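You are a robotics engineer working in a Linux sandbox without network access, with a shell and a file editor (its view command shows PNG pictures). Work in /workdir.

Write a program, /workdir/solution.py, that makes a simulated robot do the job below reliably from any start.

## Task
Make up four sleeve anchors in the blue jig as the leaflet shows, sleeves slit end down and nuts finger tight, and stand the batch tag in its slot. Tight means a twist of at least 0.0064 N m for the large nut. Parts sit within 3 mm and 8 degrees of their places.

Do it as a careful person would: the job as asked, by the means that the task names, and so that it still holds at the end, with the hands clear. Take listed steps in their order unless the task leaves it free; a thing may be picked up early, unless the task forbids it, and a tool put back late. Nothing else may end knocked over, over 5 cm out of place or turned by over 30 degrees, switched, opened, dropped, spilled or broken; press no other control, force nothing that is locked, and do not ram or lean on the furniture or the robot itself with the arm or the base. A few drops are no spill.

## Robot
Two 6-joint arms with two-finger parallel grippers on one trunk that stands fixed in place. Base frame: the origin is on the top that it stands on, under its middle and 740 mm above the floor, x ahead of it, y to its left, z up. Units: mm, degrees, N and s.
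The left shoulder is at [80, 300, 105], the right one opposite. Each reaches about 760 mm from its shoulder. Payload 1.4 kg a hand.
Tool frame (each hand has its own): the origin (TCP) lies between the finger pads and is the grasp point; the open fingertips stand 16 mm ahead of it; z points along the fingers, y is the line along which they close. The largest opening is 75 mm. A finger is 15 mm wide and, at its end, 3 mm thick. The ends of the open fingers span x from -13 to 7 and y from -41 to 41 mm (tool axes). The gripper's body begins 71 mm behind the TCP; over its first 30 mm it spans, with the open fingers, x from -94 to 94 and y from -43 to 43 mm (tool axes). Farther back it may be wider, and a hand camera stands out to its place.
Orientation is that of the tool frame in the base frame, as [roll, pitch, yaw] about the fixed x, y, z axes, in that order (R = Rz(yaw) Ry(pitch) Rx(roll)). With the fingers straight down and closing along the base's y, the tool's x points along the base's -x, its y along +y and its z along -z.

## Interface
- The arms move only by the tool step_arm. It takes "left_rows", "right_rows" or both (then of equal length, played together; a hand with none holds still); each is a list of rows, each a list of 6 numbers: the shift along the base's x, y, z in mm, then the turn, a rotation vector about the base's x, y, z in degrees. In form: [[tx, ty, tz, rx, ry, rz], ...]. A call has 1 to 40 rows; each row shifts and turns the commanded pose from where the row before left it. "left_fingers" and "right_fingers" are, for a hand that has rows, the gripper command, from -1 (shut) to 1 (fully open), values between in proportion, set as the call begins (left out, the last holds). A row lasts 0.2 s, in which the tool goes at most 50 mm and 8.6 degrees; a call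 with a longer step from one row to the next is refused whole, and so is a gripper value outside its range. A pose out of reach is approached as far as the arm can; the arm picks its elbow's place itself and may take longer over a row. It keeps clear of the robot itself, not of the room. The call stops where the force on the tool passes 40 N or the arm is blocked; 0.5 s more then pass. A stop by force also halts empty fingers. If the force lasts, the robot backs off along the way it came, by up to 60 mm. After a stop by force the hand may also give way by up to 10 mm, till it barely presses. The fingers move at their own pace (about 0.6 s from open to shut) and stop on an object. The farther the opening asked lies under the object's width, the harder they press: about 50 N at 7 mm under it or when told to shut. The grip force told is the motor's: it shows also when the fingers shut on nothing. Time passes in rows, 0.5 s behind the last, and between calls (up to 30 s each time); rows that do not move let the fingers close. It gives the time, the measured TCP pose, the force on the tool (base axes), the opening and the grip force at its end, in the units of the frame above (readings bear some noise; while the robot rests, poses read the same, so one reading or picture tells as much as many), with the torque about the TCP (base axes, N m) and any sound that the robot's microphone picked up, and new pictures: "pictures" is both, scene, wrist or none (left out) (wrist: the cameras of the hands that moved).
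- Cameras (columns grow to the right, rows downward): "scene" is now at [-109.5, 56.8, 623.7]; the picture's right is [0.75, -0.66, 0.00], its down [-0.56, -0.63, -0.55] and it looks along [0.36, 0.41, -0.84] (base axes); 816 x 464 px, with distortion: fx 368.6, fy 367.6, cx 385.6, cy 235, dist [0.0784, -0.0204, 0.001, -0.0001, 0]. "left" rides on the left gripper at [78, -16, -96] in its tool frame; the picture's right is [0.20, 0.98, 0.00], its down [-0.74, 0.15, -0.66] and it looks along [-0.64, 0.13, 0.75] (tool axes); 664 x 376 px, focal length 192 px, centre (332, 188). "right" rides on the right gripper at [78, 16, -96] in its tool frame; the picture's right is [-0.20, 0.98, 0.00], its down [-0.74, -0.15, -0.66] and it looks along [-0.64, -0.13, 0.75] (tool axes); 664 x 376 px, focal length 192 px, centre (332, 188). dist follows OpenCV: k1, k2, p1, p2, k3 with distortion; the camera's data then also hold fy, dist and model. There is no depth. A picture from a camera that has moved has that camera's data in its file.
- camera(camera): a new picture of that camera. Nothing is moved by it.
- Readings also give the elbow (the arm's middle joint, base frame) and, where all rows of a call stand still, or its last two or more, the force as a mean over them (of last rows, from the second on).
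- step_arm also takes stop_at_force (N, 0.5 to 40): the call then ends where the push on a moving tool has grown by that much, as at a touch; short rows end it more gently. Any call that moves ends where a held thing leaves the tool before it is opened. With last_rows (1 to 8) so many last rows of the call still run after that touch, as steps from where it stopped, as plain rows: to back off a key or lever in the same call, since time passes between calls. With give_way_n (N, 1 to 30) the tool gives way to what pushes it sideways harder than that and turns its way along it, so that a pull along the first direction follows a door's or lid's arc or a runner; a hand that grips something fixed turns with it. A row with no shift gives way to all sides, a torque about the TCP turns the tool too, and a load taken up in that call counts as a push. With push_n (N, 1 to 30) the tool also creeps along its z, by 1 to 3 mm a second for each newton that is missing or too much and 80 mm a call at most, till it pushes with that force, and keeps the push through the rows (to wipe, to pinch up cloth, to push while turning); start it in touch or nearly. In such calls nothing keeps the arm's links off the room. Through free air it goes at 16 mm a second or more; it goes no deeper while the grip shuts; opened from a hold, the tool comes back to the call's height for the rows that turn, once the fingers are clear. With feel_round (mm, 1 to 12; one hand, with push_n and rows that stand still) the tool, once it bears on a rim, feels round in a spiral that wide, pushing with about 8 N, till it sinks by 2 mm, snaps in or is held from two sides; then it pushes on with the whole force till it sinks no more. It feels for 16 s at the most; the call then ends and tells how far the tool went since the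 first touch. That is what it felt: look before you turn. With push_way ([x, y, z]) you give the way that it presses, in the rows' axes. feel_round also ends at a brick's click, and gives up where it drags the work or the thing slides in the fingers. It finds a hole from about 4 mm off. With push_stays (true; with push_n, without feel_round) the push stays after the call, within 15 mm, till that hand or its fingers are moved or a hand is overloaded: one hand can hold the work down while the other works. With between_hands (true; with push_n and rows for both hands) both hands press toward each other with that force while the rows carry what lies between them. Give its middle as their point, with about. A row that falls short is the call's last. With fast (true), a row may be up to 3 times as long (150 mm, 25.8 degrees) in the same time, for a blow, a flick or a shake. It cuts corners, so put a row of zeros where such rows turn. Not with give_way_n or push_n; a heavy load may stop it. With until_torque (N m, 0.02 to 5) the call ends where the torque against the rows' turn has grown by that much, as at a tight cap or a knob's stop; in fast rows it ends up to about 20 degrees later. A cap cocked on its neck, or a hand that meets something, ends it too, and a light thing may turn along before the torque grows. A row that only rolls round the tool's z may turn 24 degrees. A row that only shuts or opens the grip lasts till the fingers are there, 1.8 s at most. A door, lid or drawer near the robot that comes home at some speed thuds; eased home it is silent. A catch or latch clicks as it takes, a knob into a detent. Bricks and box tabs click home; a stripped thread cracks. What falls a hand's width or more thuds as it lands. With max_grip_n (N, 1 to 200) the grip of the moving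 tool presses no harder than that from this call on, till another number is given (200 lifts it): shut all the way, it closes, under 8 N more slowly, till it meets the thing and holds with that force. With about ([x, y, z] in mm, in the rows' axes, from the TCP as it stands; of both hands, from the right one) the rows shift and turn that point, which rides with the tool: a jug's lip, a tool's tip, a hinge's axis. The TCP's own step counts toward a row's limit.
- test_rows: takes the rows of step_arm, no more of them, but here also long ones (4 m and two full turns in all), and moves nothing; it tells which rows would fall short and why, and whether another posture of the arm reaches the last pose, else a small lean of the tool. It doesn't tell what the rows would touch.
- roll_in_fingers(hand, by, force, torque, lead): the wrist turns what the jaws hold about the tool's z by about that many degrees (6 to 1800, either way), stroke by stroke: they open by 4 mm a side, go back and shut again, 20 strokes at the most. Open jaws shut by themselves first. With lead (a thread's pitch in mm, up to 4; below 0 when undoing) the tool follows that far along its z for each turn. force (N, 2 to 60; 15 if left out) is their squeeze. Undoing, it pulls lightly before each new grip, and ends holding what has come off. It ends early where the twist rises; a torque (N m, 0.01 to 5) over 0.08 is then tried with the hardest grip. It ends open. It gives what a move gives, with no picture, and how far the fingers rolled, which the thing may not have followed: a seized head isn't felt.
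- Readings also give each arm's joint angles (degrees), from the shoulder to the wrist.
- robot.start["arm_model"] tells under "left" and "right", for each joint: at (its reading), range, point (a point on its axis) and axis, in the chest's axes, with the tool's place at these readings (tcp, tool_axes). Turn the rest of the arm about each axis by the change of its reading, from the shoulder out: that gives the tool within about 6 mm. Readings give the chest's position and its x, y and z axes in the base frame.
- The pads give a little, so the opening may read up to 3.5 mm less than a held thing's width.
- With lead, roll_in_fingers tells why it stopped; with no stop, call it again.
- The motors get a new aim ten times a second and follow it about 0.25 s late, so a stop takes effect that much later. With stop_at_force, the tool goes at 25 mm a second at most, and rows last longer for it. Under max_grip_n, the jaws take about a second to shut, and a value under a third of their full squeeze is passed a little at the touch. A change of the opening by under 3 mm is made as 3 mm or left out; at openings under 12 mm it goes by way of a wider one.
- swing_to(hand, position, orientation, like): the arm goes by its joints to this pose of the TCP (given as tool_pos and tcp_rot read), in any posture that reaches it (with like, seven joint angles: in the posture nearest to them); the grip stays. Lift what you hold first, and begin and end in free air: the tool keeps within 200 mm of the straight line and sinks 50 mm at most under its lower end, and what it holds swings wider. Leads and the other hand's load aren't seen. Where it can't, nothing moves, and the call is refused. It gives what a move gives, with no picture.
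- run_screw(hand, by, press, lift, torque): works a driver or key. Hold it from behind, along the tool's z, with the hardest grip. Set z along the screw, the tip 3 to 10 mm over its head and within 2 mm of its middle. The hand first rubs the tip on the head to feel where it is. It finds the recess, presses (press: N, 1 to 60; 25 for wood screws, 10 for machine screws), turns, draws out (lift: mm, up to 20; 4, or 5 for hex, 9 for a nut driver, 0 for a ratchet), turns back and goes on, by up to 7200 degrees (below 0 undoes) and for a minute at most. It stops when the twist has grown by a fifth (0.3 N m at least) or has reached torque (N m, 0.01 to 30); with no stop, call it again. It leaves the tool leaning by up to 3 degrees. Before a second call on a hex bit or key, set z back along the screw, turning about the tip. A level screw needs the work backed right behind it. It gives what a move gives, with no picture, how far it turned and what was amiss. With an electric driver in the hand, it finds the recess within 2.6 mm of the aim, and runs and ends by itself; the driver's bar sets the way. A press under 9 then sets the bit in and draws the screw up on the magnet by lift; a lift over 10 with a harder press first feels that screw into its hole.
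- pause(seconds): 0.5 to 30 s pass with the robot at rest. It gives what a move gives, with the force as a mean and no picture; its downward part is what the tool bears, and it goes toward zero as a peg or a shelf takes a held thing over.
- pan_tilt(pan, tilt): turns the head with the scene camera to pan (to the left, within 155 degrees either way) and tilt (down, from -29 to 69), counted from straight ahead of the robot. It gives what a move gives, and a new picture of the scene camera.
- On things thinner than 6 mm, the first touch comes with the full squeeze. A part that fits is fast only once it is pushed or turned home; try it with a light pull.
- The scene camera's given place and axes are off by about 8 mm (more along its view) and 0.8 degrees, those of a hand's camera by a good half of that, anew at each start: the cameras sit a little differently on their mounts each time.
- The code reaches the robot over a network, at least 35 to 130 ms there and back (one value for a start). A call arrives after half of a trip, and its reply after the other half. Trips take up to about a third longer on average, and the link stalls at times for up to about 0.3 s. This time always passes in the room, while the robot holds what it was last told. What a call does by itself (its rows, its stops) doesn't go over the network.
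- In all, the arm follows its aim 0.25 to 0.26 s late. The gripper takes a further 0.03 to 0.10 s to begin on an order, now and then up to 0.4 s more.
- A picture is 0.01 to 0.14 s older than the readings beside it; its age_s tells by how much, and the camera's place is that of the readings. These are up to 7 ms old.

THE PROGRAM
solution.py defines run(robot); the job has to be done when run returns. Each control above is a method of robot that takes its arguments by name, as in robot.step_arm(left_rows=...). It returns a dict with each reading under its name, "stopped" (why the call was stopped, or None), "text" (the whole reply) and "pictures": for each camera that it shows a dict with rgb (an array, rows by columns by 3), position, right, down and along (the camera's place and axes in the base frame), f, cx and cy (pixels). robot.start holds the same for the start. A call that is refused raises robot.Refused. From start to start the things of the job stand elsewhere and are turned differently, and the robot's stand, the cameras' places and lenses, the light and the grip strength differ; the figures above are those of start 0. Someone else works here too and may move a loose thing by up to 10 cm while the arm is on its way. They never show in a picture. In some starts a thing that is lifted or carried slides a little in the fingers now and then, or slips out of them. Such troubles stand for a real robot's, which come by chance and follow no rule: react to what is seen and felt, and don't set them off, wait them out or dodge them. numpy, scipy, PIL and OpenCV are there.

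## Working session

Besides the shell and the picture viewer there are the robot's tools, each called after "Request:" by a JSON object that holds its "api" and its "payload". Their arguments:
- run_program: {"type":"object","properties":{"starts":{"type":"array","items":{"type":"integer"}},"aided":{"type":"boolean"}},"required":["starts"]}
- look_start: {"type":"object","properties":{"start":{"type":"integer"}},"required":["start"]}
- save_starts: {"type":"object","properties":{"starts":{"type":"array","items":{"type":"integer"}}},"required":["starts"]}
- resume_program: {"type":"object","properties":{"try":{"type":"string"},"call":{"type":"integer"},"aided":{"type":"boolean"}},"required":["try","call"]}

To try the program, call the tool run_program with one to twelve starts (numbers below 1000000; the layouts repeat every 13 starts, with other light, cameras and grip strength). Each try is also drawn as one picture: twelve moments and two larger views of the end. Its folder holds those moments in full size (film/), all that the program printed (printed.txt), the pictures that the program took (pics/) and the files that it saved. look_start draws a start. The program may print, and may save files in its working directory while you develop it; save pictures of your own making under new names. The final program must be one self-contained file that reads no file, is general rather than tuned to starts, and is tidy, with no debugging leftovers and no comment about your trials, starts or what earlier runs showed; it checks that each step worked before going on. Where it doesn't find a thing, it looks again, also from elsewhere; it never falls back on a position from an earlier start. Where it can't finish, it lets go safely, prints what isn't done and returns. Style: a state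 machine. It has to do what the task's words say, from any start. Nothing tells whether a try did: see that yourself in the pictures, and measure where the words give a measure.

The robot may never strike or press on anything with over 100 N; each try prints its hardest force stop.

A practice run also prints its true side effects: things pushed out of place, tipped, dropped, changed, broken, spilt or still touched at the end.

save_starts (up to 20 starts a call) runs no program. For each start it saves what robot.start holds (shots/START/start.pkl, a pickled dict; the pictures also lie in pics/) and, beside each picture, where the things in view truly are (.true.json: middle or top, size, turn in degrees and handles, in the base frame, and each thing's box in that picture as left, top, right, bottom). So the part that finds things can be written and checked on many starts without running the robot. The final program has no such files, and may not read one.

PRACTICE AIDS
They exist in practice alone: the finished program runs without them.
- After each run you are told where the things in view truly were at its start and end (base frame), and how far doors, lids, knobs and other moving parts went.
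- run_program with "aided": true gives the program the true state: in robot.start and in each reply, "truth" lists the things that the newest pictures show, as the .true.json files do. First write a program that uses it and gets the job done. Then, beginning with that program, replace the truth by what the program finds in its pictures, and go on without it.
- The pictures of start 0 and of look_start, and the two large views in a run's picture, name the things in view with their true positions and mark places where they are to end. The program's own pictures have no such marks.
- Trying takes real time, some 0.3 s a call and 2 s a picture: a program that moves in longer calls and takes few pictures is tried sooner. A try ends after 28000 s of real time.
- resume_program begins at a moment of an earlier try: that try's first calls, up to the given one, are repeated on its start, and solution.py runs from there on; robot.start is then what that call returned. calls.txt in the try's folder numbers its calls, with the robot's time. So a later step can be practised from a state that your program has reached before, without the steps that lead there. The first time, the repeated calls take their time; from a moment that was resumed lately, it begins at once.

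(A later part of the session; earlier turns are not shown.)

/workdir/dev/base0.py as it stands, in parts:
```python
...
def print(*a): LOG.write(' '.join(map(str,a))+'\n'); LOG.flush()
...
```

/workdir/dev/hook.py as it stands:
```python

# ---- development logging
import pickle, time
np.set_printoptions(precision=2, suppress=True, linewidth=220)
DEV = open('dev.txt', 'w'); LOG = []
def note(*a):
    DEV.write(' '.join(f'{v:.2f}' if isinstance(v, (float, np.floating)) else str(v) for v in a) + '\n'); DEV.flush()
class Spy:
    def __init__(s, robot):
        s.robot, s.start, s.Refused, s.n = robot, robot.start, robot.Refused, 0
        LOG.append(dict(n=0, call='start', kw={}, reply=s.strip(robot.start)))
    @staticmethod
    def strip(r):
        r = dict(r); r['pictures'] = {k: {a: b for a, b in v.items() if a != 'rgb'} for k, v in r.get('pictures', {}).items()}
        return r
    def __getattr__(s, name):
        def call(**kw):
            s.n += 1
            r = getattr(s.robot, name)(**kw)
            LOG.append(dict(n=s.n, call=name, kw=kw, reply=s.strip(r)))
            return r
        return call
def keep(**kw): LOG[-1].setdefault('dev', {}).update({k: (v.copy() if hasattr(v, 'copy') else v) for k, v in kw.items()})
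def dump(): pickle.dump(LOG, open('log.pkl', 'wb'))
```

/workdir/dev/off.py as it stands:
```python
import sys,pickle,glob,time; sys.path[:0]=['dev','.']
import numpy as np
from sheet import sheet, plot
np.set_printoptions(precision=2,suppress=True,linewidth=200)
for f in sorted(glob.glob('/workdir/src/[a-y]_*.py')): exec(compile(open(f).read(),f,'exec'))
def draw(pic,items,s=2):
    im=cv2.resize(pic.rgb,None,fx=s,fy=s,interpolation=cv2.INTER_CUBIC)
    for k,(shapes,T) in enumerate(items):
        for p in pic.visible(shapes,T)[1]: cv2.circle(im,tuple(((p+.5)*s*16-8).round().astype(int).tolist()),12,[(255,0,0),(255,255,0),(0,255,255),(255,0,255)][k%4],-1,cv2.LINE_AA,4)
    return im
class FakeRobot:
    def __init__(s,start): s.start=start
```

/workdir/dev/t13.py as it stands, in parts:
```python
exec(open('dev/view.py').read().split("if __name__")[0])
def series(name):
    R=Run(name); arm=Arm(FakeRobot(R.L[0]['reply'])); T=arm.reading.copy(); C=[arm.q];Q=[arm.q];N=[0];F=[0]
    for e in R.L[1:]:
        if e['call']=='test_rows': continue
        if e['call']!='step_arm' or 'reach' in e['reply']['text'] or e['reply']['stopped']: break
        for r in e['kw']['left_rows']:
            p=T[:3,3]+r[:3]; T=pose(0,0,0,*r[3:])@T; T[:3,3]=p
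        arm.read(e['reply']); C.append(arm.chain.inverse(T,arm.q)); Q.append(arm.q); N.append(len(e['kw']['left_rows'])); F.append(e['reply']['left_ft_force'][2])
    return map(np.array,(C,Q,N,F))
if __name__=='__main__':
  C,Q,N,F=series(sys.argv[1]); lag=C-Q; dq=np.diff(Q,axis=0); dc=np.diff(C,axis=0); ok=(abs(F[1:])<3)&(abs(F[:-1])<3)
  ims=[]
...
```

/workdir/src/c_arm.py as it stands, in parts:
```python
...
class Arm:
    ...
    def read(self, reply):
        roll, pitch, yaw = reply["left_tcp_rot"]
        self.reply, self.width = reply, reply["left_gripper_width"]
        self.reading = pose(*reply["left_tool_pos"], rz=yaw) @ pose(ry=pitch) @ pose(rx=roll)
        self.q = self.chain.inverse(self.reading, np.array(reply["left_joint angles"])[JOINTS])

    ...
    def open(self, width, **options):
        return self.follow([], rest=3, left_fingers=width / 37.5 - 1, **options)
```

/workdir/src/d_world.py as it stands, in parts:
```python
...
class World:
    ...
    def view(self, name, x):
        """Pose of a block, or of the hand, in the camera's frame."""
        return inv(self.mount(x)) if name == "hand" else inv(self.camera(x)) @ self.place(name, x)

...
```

View /workdir/tmp/a.png

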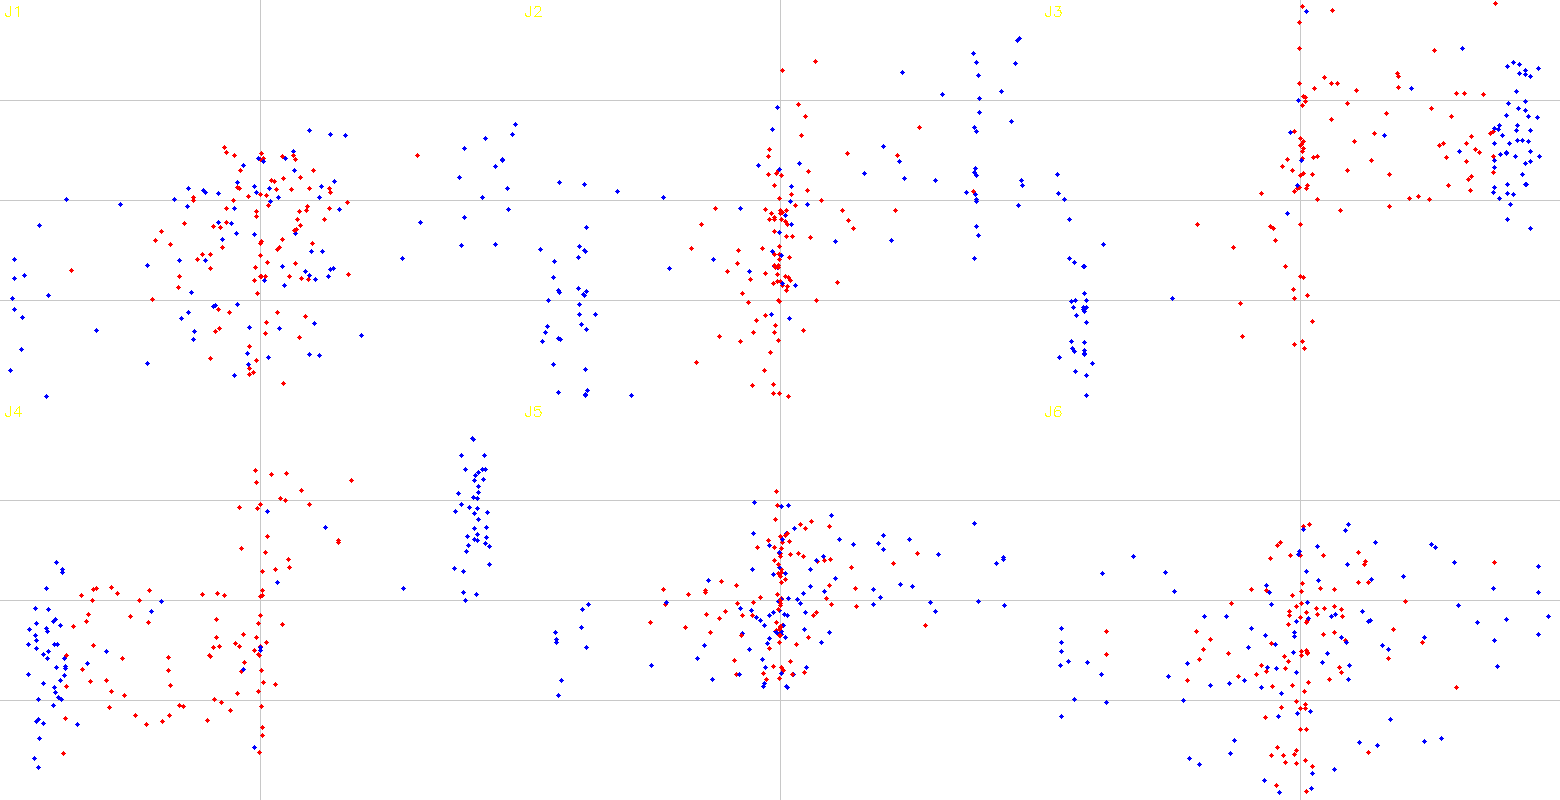

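```bash
cd /workdir; cat > dev/t14.py <<'E'
exec(open('dev/t13.py').read().split("if __name__")[0])
C,Q,N,F=series(sys.argv[1]); lag=C-Q
for a,b in ((9,19),(110,118),(199,207),(22,34)):
    for k in range(a,b): print(k,N[k],'dc',(C[k]-C[k-1])[:5],'dq',(Q[k]-Q[k-1])[:5],'lag',lag[k,:5])
    print()
E
python3 dev/t14.py 010
```

```text
Traceback (most recent call last):
  File "/workdir/dev/t14.py", line 1, in <module>
    exec(open('dev/t13.py').read().split("if __name__")[0])
    ~~~~^^^^^^^^^^^^^^^^^^^^^^^^^^^^^^^^^^^^^^^^^^^^^^^^^^^
  File "<string>", line 1
    exec(open('dev/view.py').read().split("
                                          ^
SyntaxError: unterminated string literal (detected at line 1)
```

```bash
cd /workdir; python3 - <<'E'
s=open('dev/view.py').read(); a,b=s.split("if __name__=='__main__':")
t=open('dev/t13.py').read(); ser=t[t.index('def series'):t.index("if __name__=='__main__':\n")]
open('dev/lib.py','w').write(a+ser); open('dev/view.py','w').write("exec(open('/workdir/dev/lib.py').read())\nif 1:"+b)
s=open('dev/t14.py').read().split('\n',1)[1]; open('dev/t14.py','w').write("exec(open('/workdir/dev/lib.py').read())\n"+s)
E
python3 dev/t14.py 010
```

```text
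9 5 dc [ 0.08 -1.03  8.74 -7.67  0.8 ] dq [ 0.14 -0.13  7.97 -7.75  0.45] lag [ 0.24 -0.36  0.54 -0.62  0.32]
10 8 dc [  0.09   1.53  11.56 -12.46  -0.24] dq [  0.27   0.53  11.8  -12.84   0.08] lag [ 0.07  0.64  0.3  -0.24  0.  ]
11 1 dc [-0.51  0.28  0.46 -0.44 -0.28] dq [-0.33  0.88 -0.   -0.17 -0.33] lag [-0.12  0.04  0.76 -0.51  0.05]
12 1 dc [ 0.39 -0.92  0.31 -0.08  0.48] dq [ 0.21 -0.17  0.66 -0.49  0.14] lag [ 0.06 -0.71  0.42 -0.11  0.39]
13 1 dc [-0.24 -0.25 -0.67  0.75  0.07] dq [-0.15 -0.03 -0.11  0.34 -0.01] lag [-0.04 -0.92 -0.14  0.3   0.47]
14 1 dc [ 0.2  -0.22 -0.11 -0.01  0.06] dq [ 0.06 -0.1  -0.13  0.13 -0.01] lag [ 0.09 -1.04 -0.13  0.16  0.54]
15 1 dc [ 0.02 -0.13 -0.01 -0.41  0.04] dq [-0.11 -0.36 -0.17 -0.07  0.22] lag [ 0.22 -0.81  0.03 -0.17  0.37]
16 1 dc [ 0.16  0.52  0.51 -0.1  -0.49] dq [ 0.23 -0.02  0.02 -0.    0.01] lag [ 0.15 -0.27  0.51 -0.28 -0.13]
17 1 dc [-0.  0. -0.  0. -0.] dq [ 0.05 -0.    0.02 -0.02 -0.02] lag [ 0.1  -0.27  0.49 -0.25 -0.11]
18 5 dc [-0.  0. -0.  0. -0.] dq [ 0.04  0.   -0.01  0.    0.01] lag [ 0.06 -0.28  0.5  -0.25 -0.13]

110 1 dc [-0.52  0.37  0.7  -0.99 -0.62] dq [-0.27  0.51  0.58 -0.99 -0.19] lag [-0.3   0.22  0.75 -0.59 -0.37]
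111 1 dc [ 0.18 -0.22  0.14 -0.07 -0.08] dq [-0.11 -0.   -0.    0.01 -0.51] lag [-0.    0.01  0.89 -0.68  0.05]
112 1 dc [ 0.32 -0.15  0.14 -0.05  0.78] dq [ 0.1  -0.05  0.57 -0.73  0.6 ] lag [ 0.22 -0.1   0.46 -0.    0.23]
113 1 dc [ 0.07  0.01 -0.77  0.99 -0.58] dq [ 0.18  0.01 -0.11  0.4  -0.17] lag [ 0.11 -0.1  -0.2   0.6  -0.18]
114 1 dc [-0.4  -0.01 -0.17  0.15 -0.06] dq [-0.29 -0.02  0.01  0.12 -0.16] lag [-0.   -0.09 -0.39  0.63 -0.08]
115 1 dc [ 0.35  0.06 -0.18  0.06  0.39] dq [ 0.15  0.03 -0.45  0.22  0.08] lag [ 0.2  -0.05 -0.12  0.48  0.23]
116 1 dc [0. 0. 0. 0. 0.] dq [0. 0. 0. 0. 0.] lag [ 0.2  -0.05 -0.12  0.48  0.23]
117 5 dc [ 0.  0. -0.  0.  0.] dq [-0.01  0.02 -0.06  0.03 -0.  ] lag [ 0.21 -0.08 -0.07  0.44  0.24]

199 1 dc [-0.3   0.16  0.45 -0.53  0.06] dq [-0.13  0.16  0.39 -0.65  0.01] lag [-0.56  0.69 -0.03  0.06  0.09]
200 1 dc [ 0.08 -0.03  0.05  0.54  0.04] dq [-0.01  0.01 -0.02  0.11 -0.01] lag [-0.47  0.65  0.04  0.5   0.13]
201 1 dc [ 0.11 -0.09  0.05  0.1   0.04] dq [-0.02  0.08 -0.08  0.09 -0.  ] lag [-0.34  0.48  0.17  0.51  0.18]
202 1 dc [ 0.13 -0.31  0.1  -0.14  0.04] dq [ 0.18 -0.05  0.06 -0.09  0.2 ] lag [-0.39  0.22  0.21  0.46  0.01]
203 1 dc [-0.34 -0.1   0.06  0.11 -0.51] dq [-0.18 -0.01  0.01 -0.02 -0.2 ] lag [-0.55  0.13  0.26  0.59 -0.3 ]
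204 1 dc [ 0.19 -0.06  0.05  0.09  0.12] dq [ 0.03 -0.05  0.    0.05 -0.  ] lag [-0.38  0.13  0.31  0.63 -0.18]
205 1 dc [ 0. -0. -0.  0. -0.] dq [ 0.    0.01  0.01 -0.02  0.  ] lag [-0.38  0.12  0.29  0.65 -0.18]
206 5 dc [-0.  0. -0. -0.  0.] dq [ 0.02  0.05 -0.04  0.29 -0.02] lag [-0.4   0.07  0.34  0.36 -0.16]

22 5 dc [  0.59  -1.89  14.73 -13.17   0.08] dq [ -0.02  -1.95  14.45 -12.54   0.13] lag [ 0.07 -0.57  0.63 -0.61  0.15]
23 7 dc [  3.04 -11.41   7.47   4.99   0.22] dq [  2.85 -11.53   7.75   4.11  -0.11] lag [ 0.26 -0.45  0.35  0.27  0.49]
24 4 dc [ 0.07 -0.37  3.52 -3.64  0.11] dq [ 0.62 -0.48  3.64 -2.9   0.52] lag [-0.29 -0.34  0.23 -0.46  0.08]
25 1 dc [-0.88  0.52 -0.61 -0.   -0.75] dq [-0.82  0.32  0.   -0.   -0.56] lag [-0.35 -0.14 -0.38 -0.46 -0.11]
26 1 dc [ 0.71 -0.38 -0.17  0.02  0.58] dq [ 0.3  -0.13  0.05 -0.08  0.11] lag [ 0.06 -0.4  -0.61 -0.36  0.36]
27 1 dc [-0.09 -0.05 -0.17  0.33  0.11] dq [-0.1  -0.03 -0.26  0.1   0.09] lag [ 0.06 -0.42 -0.52 -0.12  0.38]
28 1 dc [ 0.  0. -0.  0.  0.] dq [-0.08  0.01 -0.03 -0.   -0.02] lag [ 0.15 -0.43 -0.49 -0.12  0.4 ]
29 1 dc [-0.14 -0.03  1.34 -1.03  0.02] dq [ 0.16 -0.34  0.64 -0.74  0.22] lag [-0.15 -0.12  0.21 -0.41  0.2 ]
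30 1 dc [-0.44  0.57  0.51 -0.41 -0.56] dq [-0.43  0.5   0.65 -0.39 -0.27] lag [-0.16 -0.05  0.07 -0.43 -0.09]
31 1 dc [ 0.5  -0.57  0.46 -0.44  0.25] dq [ 0.3  -0.38  0.24 -0.33  0.01] lag [ 0.04 -0.24  0.29 -0.53  0.15]
32 1 dc [-0.2   0.28  0.71 -0.66  0.15] dq [ 0.15  0.07  0.87 -0.66  0.33] lag [-0.32 -0.03  0.14 -0.54 -0.03]
33 1 dc [-0.34 -0.06  0.7  -0.66 -0.49] dq [-0.45  0.03  0.73 -0.92 -0.5 ] lag [-0.2  -0.12  0.1  -0.28 -0.02]
```

```bash
cd /workdir && ls -la . src dev runs && cat mk.sh && cat src/a_geo.py src/b_vis.py
```

```text
.:
total 84
drwxr-xr-x 10 agent agent  4096 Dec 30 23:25 .
drwxr-xr-x 22 root  root   4096 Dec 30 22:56 ..
drwxr-xr-x  2 agent agent  4096 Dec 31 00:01 __pycache__
drwxr-xr-x  2 agent agent  4096 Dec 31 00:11 dev
-rw-r--r--  1 agent agent  1399 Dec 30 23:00 kin.py
-rwxr-xr-x  1 agent agent   125 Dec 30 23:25 mk.sh
drwxr-xr-x  2 agent agent  4096 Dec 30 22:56 pics
drwxr-xr-x 19 agent agent  4096 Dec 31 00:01 runs
drwxr-xr-x 15 agent agent  4096 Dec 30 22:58 shots
-rw-r--r--  1 agent agent 33426 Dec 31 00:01 solution.py
drwxr-xr-x  2 agent agent  4096 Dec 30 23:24 src
drwxr-xr-x  3 agent agent  4096 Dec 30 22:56 start0
drwxr-xr-x  2 agent agent  4096 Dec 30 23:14 tmp

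dev:
total 140
drwxr-xr-x  2 agent agent 4096 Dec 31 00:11 .
drwxr-xr-x 10 agent agent 4096 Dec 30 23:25 ..
-rw-r--r--  1 agent agent  672 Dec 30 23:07 an2.py
-rw-r--r--  1 agent agent 2408 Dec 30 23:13 ba.py
-rw-r--r--  1 agent agent 2617 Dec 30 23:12 base0.py
-rw-r--r--  1 agent agent 1190 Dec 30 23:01 e1.py
-rw-r--r--  1 agent agent  841 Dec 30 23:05 e2.py
-rw-r--r--  1 agent agent 1112 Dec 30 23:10 e3.py
-rw-r--r--  1 agent agent  620 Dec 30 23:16 e4.py
-rw-r--r--  1 agent agent 1065 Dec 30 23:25 hook.py
-rw-r--r--  1 agent agent 1800 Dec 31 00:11 lib.py
-rw-r--r--  1 agent agent  652 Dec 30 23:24 off.py
-rw-r--r--  1 agent agent 1652 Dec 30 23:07 sheet.py
-rw-r--r--  1 agent agent 1107 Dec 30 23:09 t1.py
-rw-r--r--  1 agent agent 1288 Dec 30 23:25 t10.py
-rw-r--r--  1 agent agent  595 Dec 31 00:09 t11.py
-rw-r--r--  1 agent agent 1975 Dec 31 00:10 t12.py
-rw-r--r--  1 agent agent 1287 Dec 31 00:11 t13.py
-rw-r--r--  1 agent agent  240 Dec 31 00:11 t14.py
-rw-r--r--  1 agent agent 1328 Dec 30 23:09 t2.py
-rw-r--r--  1 agent agent 2570 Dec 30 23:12 t3.py
-rw-r--r--  1 agent agent 2264 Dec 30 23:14 t4.py
-rw-r--r--  1 agent agent  507 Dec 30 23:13 t5.py
-rw-r--r--  1 agent agent 1000 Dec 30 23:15 t6.py
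-rw-r--r--  1 agent agent 2311 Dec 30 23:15 t7.py
-rw-r--r--  1 agent agent  453 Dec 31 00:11 view.py
-rw-r--r--  1 agent agent 7596 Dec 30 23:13 vis0.py
-rw-r--r--  1 agent agent 5128 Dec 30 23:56 x0.py
-rw-r--r--  1 agent agent 2491 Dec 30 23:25 x1.py
-rw-r--r--  1 agent agent 4122 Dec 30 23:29 x2.py
-rw-r--r--  1 agent agent 1516 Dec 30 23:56 x3.py
-rw-r--r--  1 agent agent 1967 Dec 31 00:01 x4.py

runs:
total 76
drwxr-xr-x 19 agent agent 4096 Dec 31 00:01 .
drwxr-xr-x 10 agent agent 4096 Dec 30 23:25 ..
drwxr-xr-x  3 agent agent 4096 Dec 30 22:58 002_start1
drwxr-xr-x  4 agent agent 4096 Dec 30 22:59 003_start0
drwxr-xr-x  4 agent agent 4096 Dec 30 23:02 004_start1
drwxr-xr-x  4 agent agent 4096 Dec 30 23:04 005_start1
drwxr-xr-x  4 agent agent 4096 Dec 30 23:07 006_start1
drwxr-xr-x  4 agent agent 4096 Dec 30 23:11 007_start0
drwxr-xr-x  4 agent agent 4096 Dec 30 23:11 007_start11
drwxr-xr-x  4 agent agent 4096 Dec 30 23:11 007_start3
drwxr-xr-x  4 agent agent 4096 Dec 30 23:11 007_start6
drwxr-xr-x  4 agent agent 4096 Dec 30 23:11 007_start9
drwxr-xr-x  4 agent agent 4096 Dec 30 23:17 008_start4
drwxr-xr-x  4 agent agent 4096 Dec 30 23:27 009_start0
drwxr-xr-x  4 agent agent 4096 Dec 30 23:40 010_start1
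drwxr-xr-x  4 agent agent 4096 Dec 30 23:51 011_start1
drwxr-xr-x  4 agent agent 4096 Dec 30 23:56 012_start1
drwxr-xr-x  4 agent agent 4096 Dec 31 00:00 013_start1
drwxr-xr-x  4 agent agent 4096 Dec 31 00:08 014_start1

src:
total 44
drwxr-xr-x  2 agent agent  4096 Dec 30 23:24 .
drwxr-xr-x 10 agent agent  4096 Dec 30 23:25 ..
-rw-r--r--  1 agent agent  1321 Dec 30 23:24 a_geo.py
-rw-r--r--  1 agent agent 13313 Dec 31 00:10 b_vis.py
-rw-r--r--  1 agent agent  4564 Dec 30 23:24 c_arm.py
-rw-r--r--  1 agent agent  6740 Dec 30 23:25 d_world.py
#!/bin/bash
cd /workdir; cat src/[a-d]_*.py dev/hook.py dev/x0.py dev/$1.py > solution.py; python3 -m py_compile solution.py
from collections import namedtuple

import cv2
import numpy as np
from numpy.linalg import inv, norm


# ---------------------------------------------------------------- rigid motions

def pose(x=0.0, y=0.0, z=0.0, rx=0.0, ry=0.0, rz=0.0):
    """4 x 4 matrix from a shift (mm) and a rotation vector (degrees)."""
    T = np.eye(4)
    T[:3, :3] = cv2.Rodrigues(np.radians([rx, ry, rz]))[0]
    T[:3, 3] = x, y, z
    return T


def turn_of(R):
    """Rotation vector (degrees) of a rotation by less than half a turn."""
    v = np.array([R[2, 1] - R[1, 2], R[0, 2] - R[2, 0], R[1, 0] - R[0, 1]]) / 2
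    angle = np.arctan2(norm(v), (np.trace(R[:3, :3]) - 1) / 2)
    return np.degrees(v * angle / max(norm(v), 1e-12))


def six(T):
    return np.r_[T[:3, 3], turn_of(T)]


def frame(axes, origin):
    u, _, vt = np.linalg.svd(np.array(axes, float).T)
    T = pose(*origin)
    T[:3, :3] = u @ vt
    return T


def apply(T, points):
    return np.asarray(points, float) @ T[:3, :3].T + T[:3, 3]


def heading(v):
    return np.degrees(np.arctan2(v[1], v[0]))


def wrap(angle, period=360):
    return (angle + period / 2) % period - period / 2


def hand_pose(point, yaw=0.0, lean=0.0):
    """Fingers down at a point, leaning outward towards the heading yaw."""
    return pose(*point, rz=yaw) @ pose(ry=180 - lean)


# ---------------------------------------------------------------- shapes

def line(a, b, count):
    a, b = np.asarray(a, float), np.asarray(b, float)
    along = (np.arange(count)[:, None] + 0.5) / count
    return a + (b - a) * along, np.tile((b - a) / norm(b - a), (count, 1))


def circle(x, y, z, radius, count=20):
    a = np.arange(count) * 2 * np.pi / count
    return (np.c_[x + radius * np.cos(a), y + radius * np.sin(a), np.full(count, z)],
            np.c_[-np.sin(a), np.cos(a), np.zeros(count)])


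class Marks:
    """Edges that lie on a surface and hide nothing."""

    def __init__(self, *edges):
        self.fixed = list(edges)
        self.corners = np.zeros((0, 3))

    def edges(self, eye):
        return self.fixed

    def hides(self, eye, points):
        return np.zeros(len(points), bool)


class Finger(Marks):
    """One jaw (side +1 or -1) in the tool frame."""

    def __init__(self, side, width):
        def at(x, y, z):
            return [x, side * (width / 2 + y), z]

        tip, knee, root = at(7, 2.8, 16), at(7, 7.6, -10.9), at(7.4, 18.6, -38)
        edges = [line(tip, knee, 10), line(knee, root, 12), line(at(7, 0.4, 16), at(7, 2.4, 16), 2)]
        if side > 0 or width > 42:
            edges.append(line(at(-6, 0, 15), at(-41.3, 1.6, -25), 16))
        super().__init__(*edges)
        self.corners = np.array([at(7, 0, 16), tip, knee, root, at(-5, 0, 16), at(-5, 2.8, 16),
                                 at(7, 0, -60), at(8, 27, -60), at(-50, 2, -35), at(-50, 2, -60)])


class Box:
    def __init__(self, low, high):
        self.low, self.high = np.array(low, float), np.array(high, float)
        self.corners = np.array([[x, y, z] for x in (low[0], high[0]) for y in (low[1], high[1])
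                                 for z in (low[2], high[2])], float)
        counts = np.maximum(2, (self.high - self.low) // 4).astype(int)
        self.fixed = [line(self.corners[i], self.corners[i + bit], count)
                      for bit, count in zip((4, 2), counts) for i in range(8)
                      if not i & bit and (i & 1 or low[2] == 0)]

    def edges(self, eye):
        return self.fixed

    def hides(self, eye, points):
        ray = points - eye + 1e-9
        a, b = (self.low + 0.2 - eye) / ray, (self.high - 0.2 - eye) / ray
        enter, leave = np.minimum(a, b).max(1), np.maximum(a, b).min(1)
        return (enter < leave) & (enter < 1) & (leave > 0)


class Rod:
    """An upright cylinder; only the edges named in show are looked for."""

    def __init__(self, x, y, radius, bottom, top, show="top sides"):
        self.middle, self.radius, self.bottom, self.top = np.array([x, y], float), radius, bottom, top
        self.show = show
        self.corners = np.vstack([circle(x, y, z, radius)[0] for z in (bottom, top)])

    def edges(self, eye):
        found = [circle(*self.middle, z, self.radius)
                 for z, name in ((self.top, "top"), (self.bottom, "bottom")) if name in self.show]
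        view = eye[:2] - self.middle
        for side in (1, -1) if "sides" in self.show else ():
            a = np.arctan2(view[1], view[0]) + side * np.arccos(min(1, self.radius / norm(view)))
            x, y = self.middle + self.radius * np.array([np.cos(a), np.sin(a)])
            found.append(line([x, y, self.bottom], [x, y, self.top], int((self.top - self.bottom) / 3) + 1))
        return found

    def hides(self, eye, points):
        ray, start = points - eye + 1e-9, eye[:2] - self.middle
        a, b = (ray[:, :2] ** 2).sum(1), ray[:, :2] @ start
        root = np.sqrt(np.maximum(b * b - a * (start @ start - (self.radius - 0.2) ** 2), 0))
        low, high = (self.bottom - eye[2]) / ray[:, 2], (self.top - 0.2 - eye[2]) / ray[:, 2]
        enter = np.maximum((-b - root) / a, np.minimum(low, high))
        leave = np.minimum((-b + root) / a, np.maximum(low, high))
        return (enter < leave) & (enter < 1) & (leave > 0)


class Hexagon(Rod):
    """A nut's body, with two flats facing along yaw + 90 degrees."""

    def __init__(self, x, y, flats, bottom, top, yaw):
        super().__init__(x, y, flats / 2, bottom, top)
        a = np.radians(yaw + 60 * np.arange(7))
        low, high = (np.c_[x + flats / 3 ** 0.5 * np.cos(a), y + flats / 3 ** 0.5 * np.sin(a), np.full(7, z)]
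                     for z in (bottom + 0.5, top - 0.5))
        self.corners = np.vstack([low, high])
        self.fixed = [line(a, b, 4) for k in range(6)
                      for a, b in ((low[k], low[k + 1]), (high[k], high[k + 1]), (low[k], high[k]))]

    def edges(self, eye):
        return self.fixed


# ---------------------------------------------------------------- pictures

Fit = namedtuple("Fit", "pose hessian gradient score count")


class Picture:
    """An undistorted picture, with a map for each colour that is looked for."""

    def __init__(self, shot):
        self.f, self.centre = shot["f"], np.array([shot["cx"], shot["cy"]]) - 0.5
        self.given = frame([shot["right"], shot["down"], shot["along"]], shot["position"])
        self.rgb = shot["rgb"]
        if shot.get("dist") is not None:
            lens = np.array([[self.f, 0, self.centre[0]], [0, self.f, self.centre[1]], [0, 0, 1]])
            self.rgb = cv2.undistort(self.rgb, lens, np.array(shot["dist"], float))
        self.smooth = cv2.GaussianBlur(self.rgb.astype(np.float32), (0, 0), 0.6)
        red, green, blue = np.log(self.smooth + 6).transpose(2, 0, 1)
        self.green = green - (red + blue) / 2
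        table = self.green > np.percentile(self.green, 85)
        self.warm = red - blue - np.median((red - blue)[table])
        self.light = green - np.median(green[table])
        self.maps = {"wood": np.clip((self.warm - 0.2) / 0.3, 0, 1),
                     "blue": np.clip((-self.warm - 0.2) / 0.3, 0, 1),
                     "dark": np.clip((-self.light - 0.3) / 0.4, 0, 1) * np.clip((0.55 - abs(self.warm)) / 0.2, 0, 1)}
        self.clear = np.ones(self.warm.shape, np.float32)

    def project(self, points):
        return self.f * points[..., :2] / np.maximum(points[..., 2:], 1) + self.centre

    def sample(self, image, uv, border=cv2.BORDER_REPLICATE):
        uv = uv.astype(np.float32)
        return cv2.remap(image, uv[..., 0], uv[..., 1], cv2.INTER_LINEAR, borderMode=border)

    def silhouette(self, shapes, T):
        mask = np.zeros(self.warm.shape, np.uint8)
        for shape in shapes:
            corners = apply(T, shape.corners)
            corners = corners[corners[:, 2] > 5]
            if len(corners) > 2:
                cv2.fillConvexPoly(mask, cv2.convexHull(np.int32(self.project(corners) * 16)), 1, shift=4)
        return mask.astype(np.float32)

    def cover(self, shapes, T, margin):
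        """Rule out the pixels that these shapes take up."""
        self.clear *= 1 - cv2.dilate(self.silhouette(shapes, T), np.ones((2 * margin + 1,) * 2))

    def visible(self, shapes, T):
        """Edge points in view: on the model, in the picture, their normals and their shape."""
        eye = inv(T)[:3, 3]
        edges = [(x, d, np.full(len(x), k)) for k, shape in enumerate(shapes) for x, d in shape.edges(eye)]
        X, along, owner = map(np.concatenate, zip(*edges))
        seen = apply(T, X)
        uv = self.project(seen)
        size = np.array(self.warm.shape[::-1])
        keep = (seen[:, 2] > 20) & (uv > 4).all(1) & (uv < size - 5).all(1)
        keep &= self.sample(self.clear, uv[:, None])[:, 0] > 0.9
        raised = X + np.array([[0, 0, 2.5 * isinstance(shape, Marks)] for shape in shapes])[owner]
        for shape in shapes:
            keep &= ~shape.hides(eye, raised)
        along = self.project(apply(T, X + 0.1 * along)) - uv
        along /= norm(along, axis=1, keepdims=True) + 1e-12
        return X[keep], uv[keep], along[keep, ::-1] * [1, -1], owner[keep]

    def profiles(self, image, uv, normal, reach, step):
        offsets = np.arange(-reach, reach + 0.01, step)
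        across = offsets[None, :, None] * normal[:, None]
        along = normal[:, ::-1] * [1, -1]
        return offsets, sum(self.sample(image, (uv + k * along)[:, None] + across) for k in (-1, 0, 1)) / 3

    @staticmethod
    def peak(offsets, strength, spread):
        inner = strength[:, 1:-1]
        tops = (inner >= strength[:, :-2]) & (inner > strength[:, 2:])
        k = np.argmax(np.where(tops, inner * np.exp(-0.5 * (offsets[1:-1] / spread) ** 2), -1), 1) + 1
        a, b, c = (strength[np.arange(len(k)), k + i] for i in (-1, 0, 1))
        shift = np.clip(0.5 * (a - c) / np.minimum(a - 2 * b + c, -1e-9), -1, 1)
        return offsets[k] + shift * (offsets[1] - offsets[0]), b * tops.any(1)

    def match_outline(self, shapes, T, reach, colour):
        """Coarse: where the thing's colour ends, across its outline."""
        X, uv, normal, _ = self.visible(shapes, T)
        if len(X):
            inner, outer = self.sample(self.silhouette(shapes, T), np.stack([uv - 2 * normal, uv + 2 * normal], 1)).T
            rim = abs(inner - outer) > 0.8
            X, uv, normal = X[rim], uv[rim], (normal * np.sign(inner - outer)[:, None])[rim]
        if not len(X):
            return X, uv, normal, np.zeros(0)
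        offsets, values = self.profiles(self.maps[colour], uv, normal, reach + 3, 1.0)
        total = np.cumsum(values, 1)
        shift, strength = self.peak(offsets[3:-3] + 0.5, (2 * total[:, 3:-3] - total[:, :-6] - total[:, 6:]) / 3, reach)
        uv = uv + normal * shift[:, None]
        return X, uv, normal, (strength > 0.4) * self.sample(self.clear, (uv + 2 * normal)[:, None])[:, 0]

    def match_edges(self, shapes, T, reach):
        """Fine: the nearest edge. Where a block meets its shadow only the hue counts."""
        X, uv, normal, owner = self.visible(shapes, T)
        if not len(X):
            return X, uv, normal, np.zeros(0)
        offsets, values = self.profiles(self.smooth, uv, normal, reach + 1, 0.5)
        strength, weight = norm(values[:, 2:] - values[:, :-2], axis=2), np.ones(len(X))
        height = np.array([shape.high[2] if isinstance(shape, Box) else 0 for shape in shapes])[owner]
        foot = (X[:, 2] == 0) & (height > 0)
        if foot.any():
            hue = self.profiles(self.warm, uv[foot], normal[foot], reach + 1, 0.5)[1]
            strength[foot] = 60 * abs(hue[:, 2:] - hue[:, :-2])
            tops = self.project(apply(T, np.c_[X[foot, :2], height[foot]]))
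            weight[foot] = 0.5 * (abs(((tops - uv[foot]) * normal[foot]).sum(1)) > 4)
        shift, strength = self.peak(offsets[1:-1], strength, 0.6 * reach)
        return X, uv + normal * shift[:, None], normal, weight * np.clip((strength - 4) / 12, 0, 1)

    def fit(self, shapes, guess, spread, colour=None, coarse=(), fine=(3, 2.5, 2, 2)):
        """Pose of the shapes in the camera's frame, from a guess and its covariance."""
        T, prior = guess, inv(spread)
        for stage, reach in enumerate((*coarse, *fine)):
            X, hit, normal, weight = (self.match_outline(shapes, T, reach, colour) if stage < len(coarse)
                                      else self.match_edges(shapes, T, reach))
            scale, step = reach / 3, np.zeros(6)
            for _ in range(4):
                T = T @ pose(*step)
                seen = apply(T, X)
                miss = ((self.project(seen) - hit) * normal).sum(1)
                slope = np.c_[normal, -(normal * seen[:, :2]).sum(1) / seen[:, 2]] * self.f / seen[:, 2:] @ T[:3, :3]
                J = np.c_[slope, np.radians(np.cross(X, slope))]
                trust = weight / (1 + (miss / scale) ** 2) ** 2 / (2 * scale) ** 2
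                hessian, gradient = J.T @ (J * trust[:, None]), J.T @ (trust * miss)
                step = -np.linalg.solve(hessian + prior, gradient + prior @ six(inv(guess) @ T))
        score = (weight * np.exp(-0.5 * (miss / 0.6) ** 2)).sum() / max(len(X), 1)
        return Fit(T, hessian, gradient, score, len(X))

    def search(self, camera, block, colour, count=3):
        """Likely places (x, y, yaw) of a block of that colour, from a map of the table."""
        cell, half = 5, 36
        x, y = np.meshgrid(np.arange(-150, 700, cell), np.arange(-350, 950, cell))
        seen = apply(inv(camera), np.dstack([x, y, np.full(x.shape, 0.7 * block.high[2])]))
        uv = self.project(seen)
        known = self.sample(self.clear, uv, cv2.BORDER_CONSTANT) * (seen[..., 2] > 20)
        match = np.float32((2 * self.sample(self.maps[colour], uv) - 1) * known)
        u, v = np.meshgrid(*[np.arange(-half, half + 1) * cell] * 2)
        scores = []
        for yaw in np.radians(np.arange(0, 180, 6)):
            outside = np.maximum(abs(u * np.cos(yaw) + v * np.sin(yaw)) - block.high[0],
                                 abs(v * np.cos(yaw) - u * np.sin(yaw)) - block.high[1])
            kernel = np.float32((outside < 0) - 0.6 * ((outside > 10) & (outside < 35)))
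            scores.append(cv2.filter2D(match, -1, kernel, borderType=cv2.BORDER_CONSTANT) / (outside < 0).sum())
        best, turn, places = np.max(scores, 0), 6 * np.argmax(scores, 0), []
        while len(places) < count and best.max() > 0.6:
            k = np.unravel_index(best.argmax(), best.shape)
            places.append((x[k], y[k], turn[k]))
            best[np.hypot(x - x[k], y - y[k]) < 60] = 0
        return places
```

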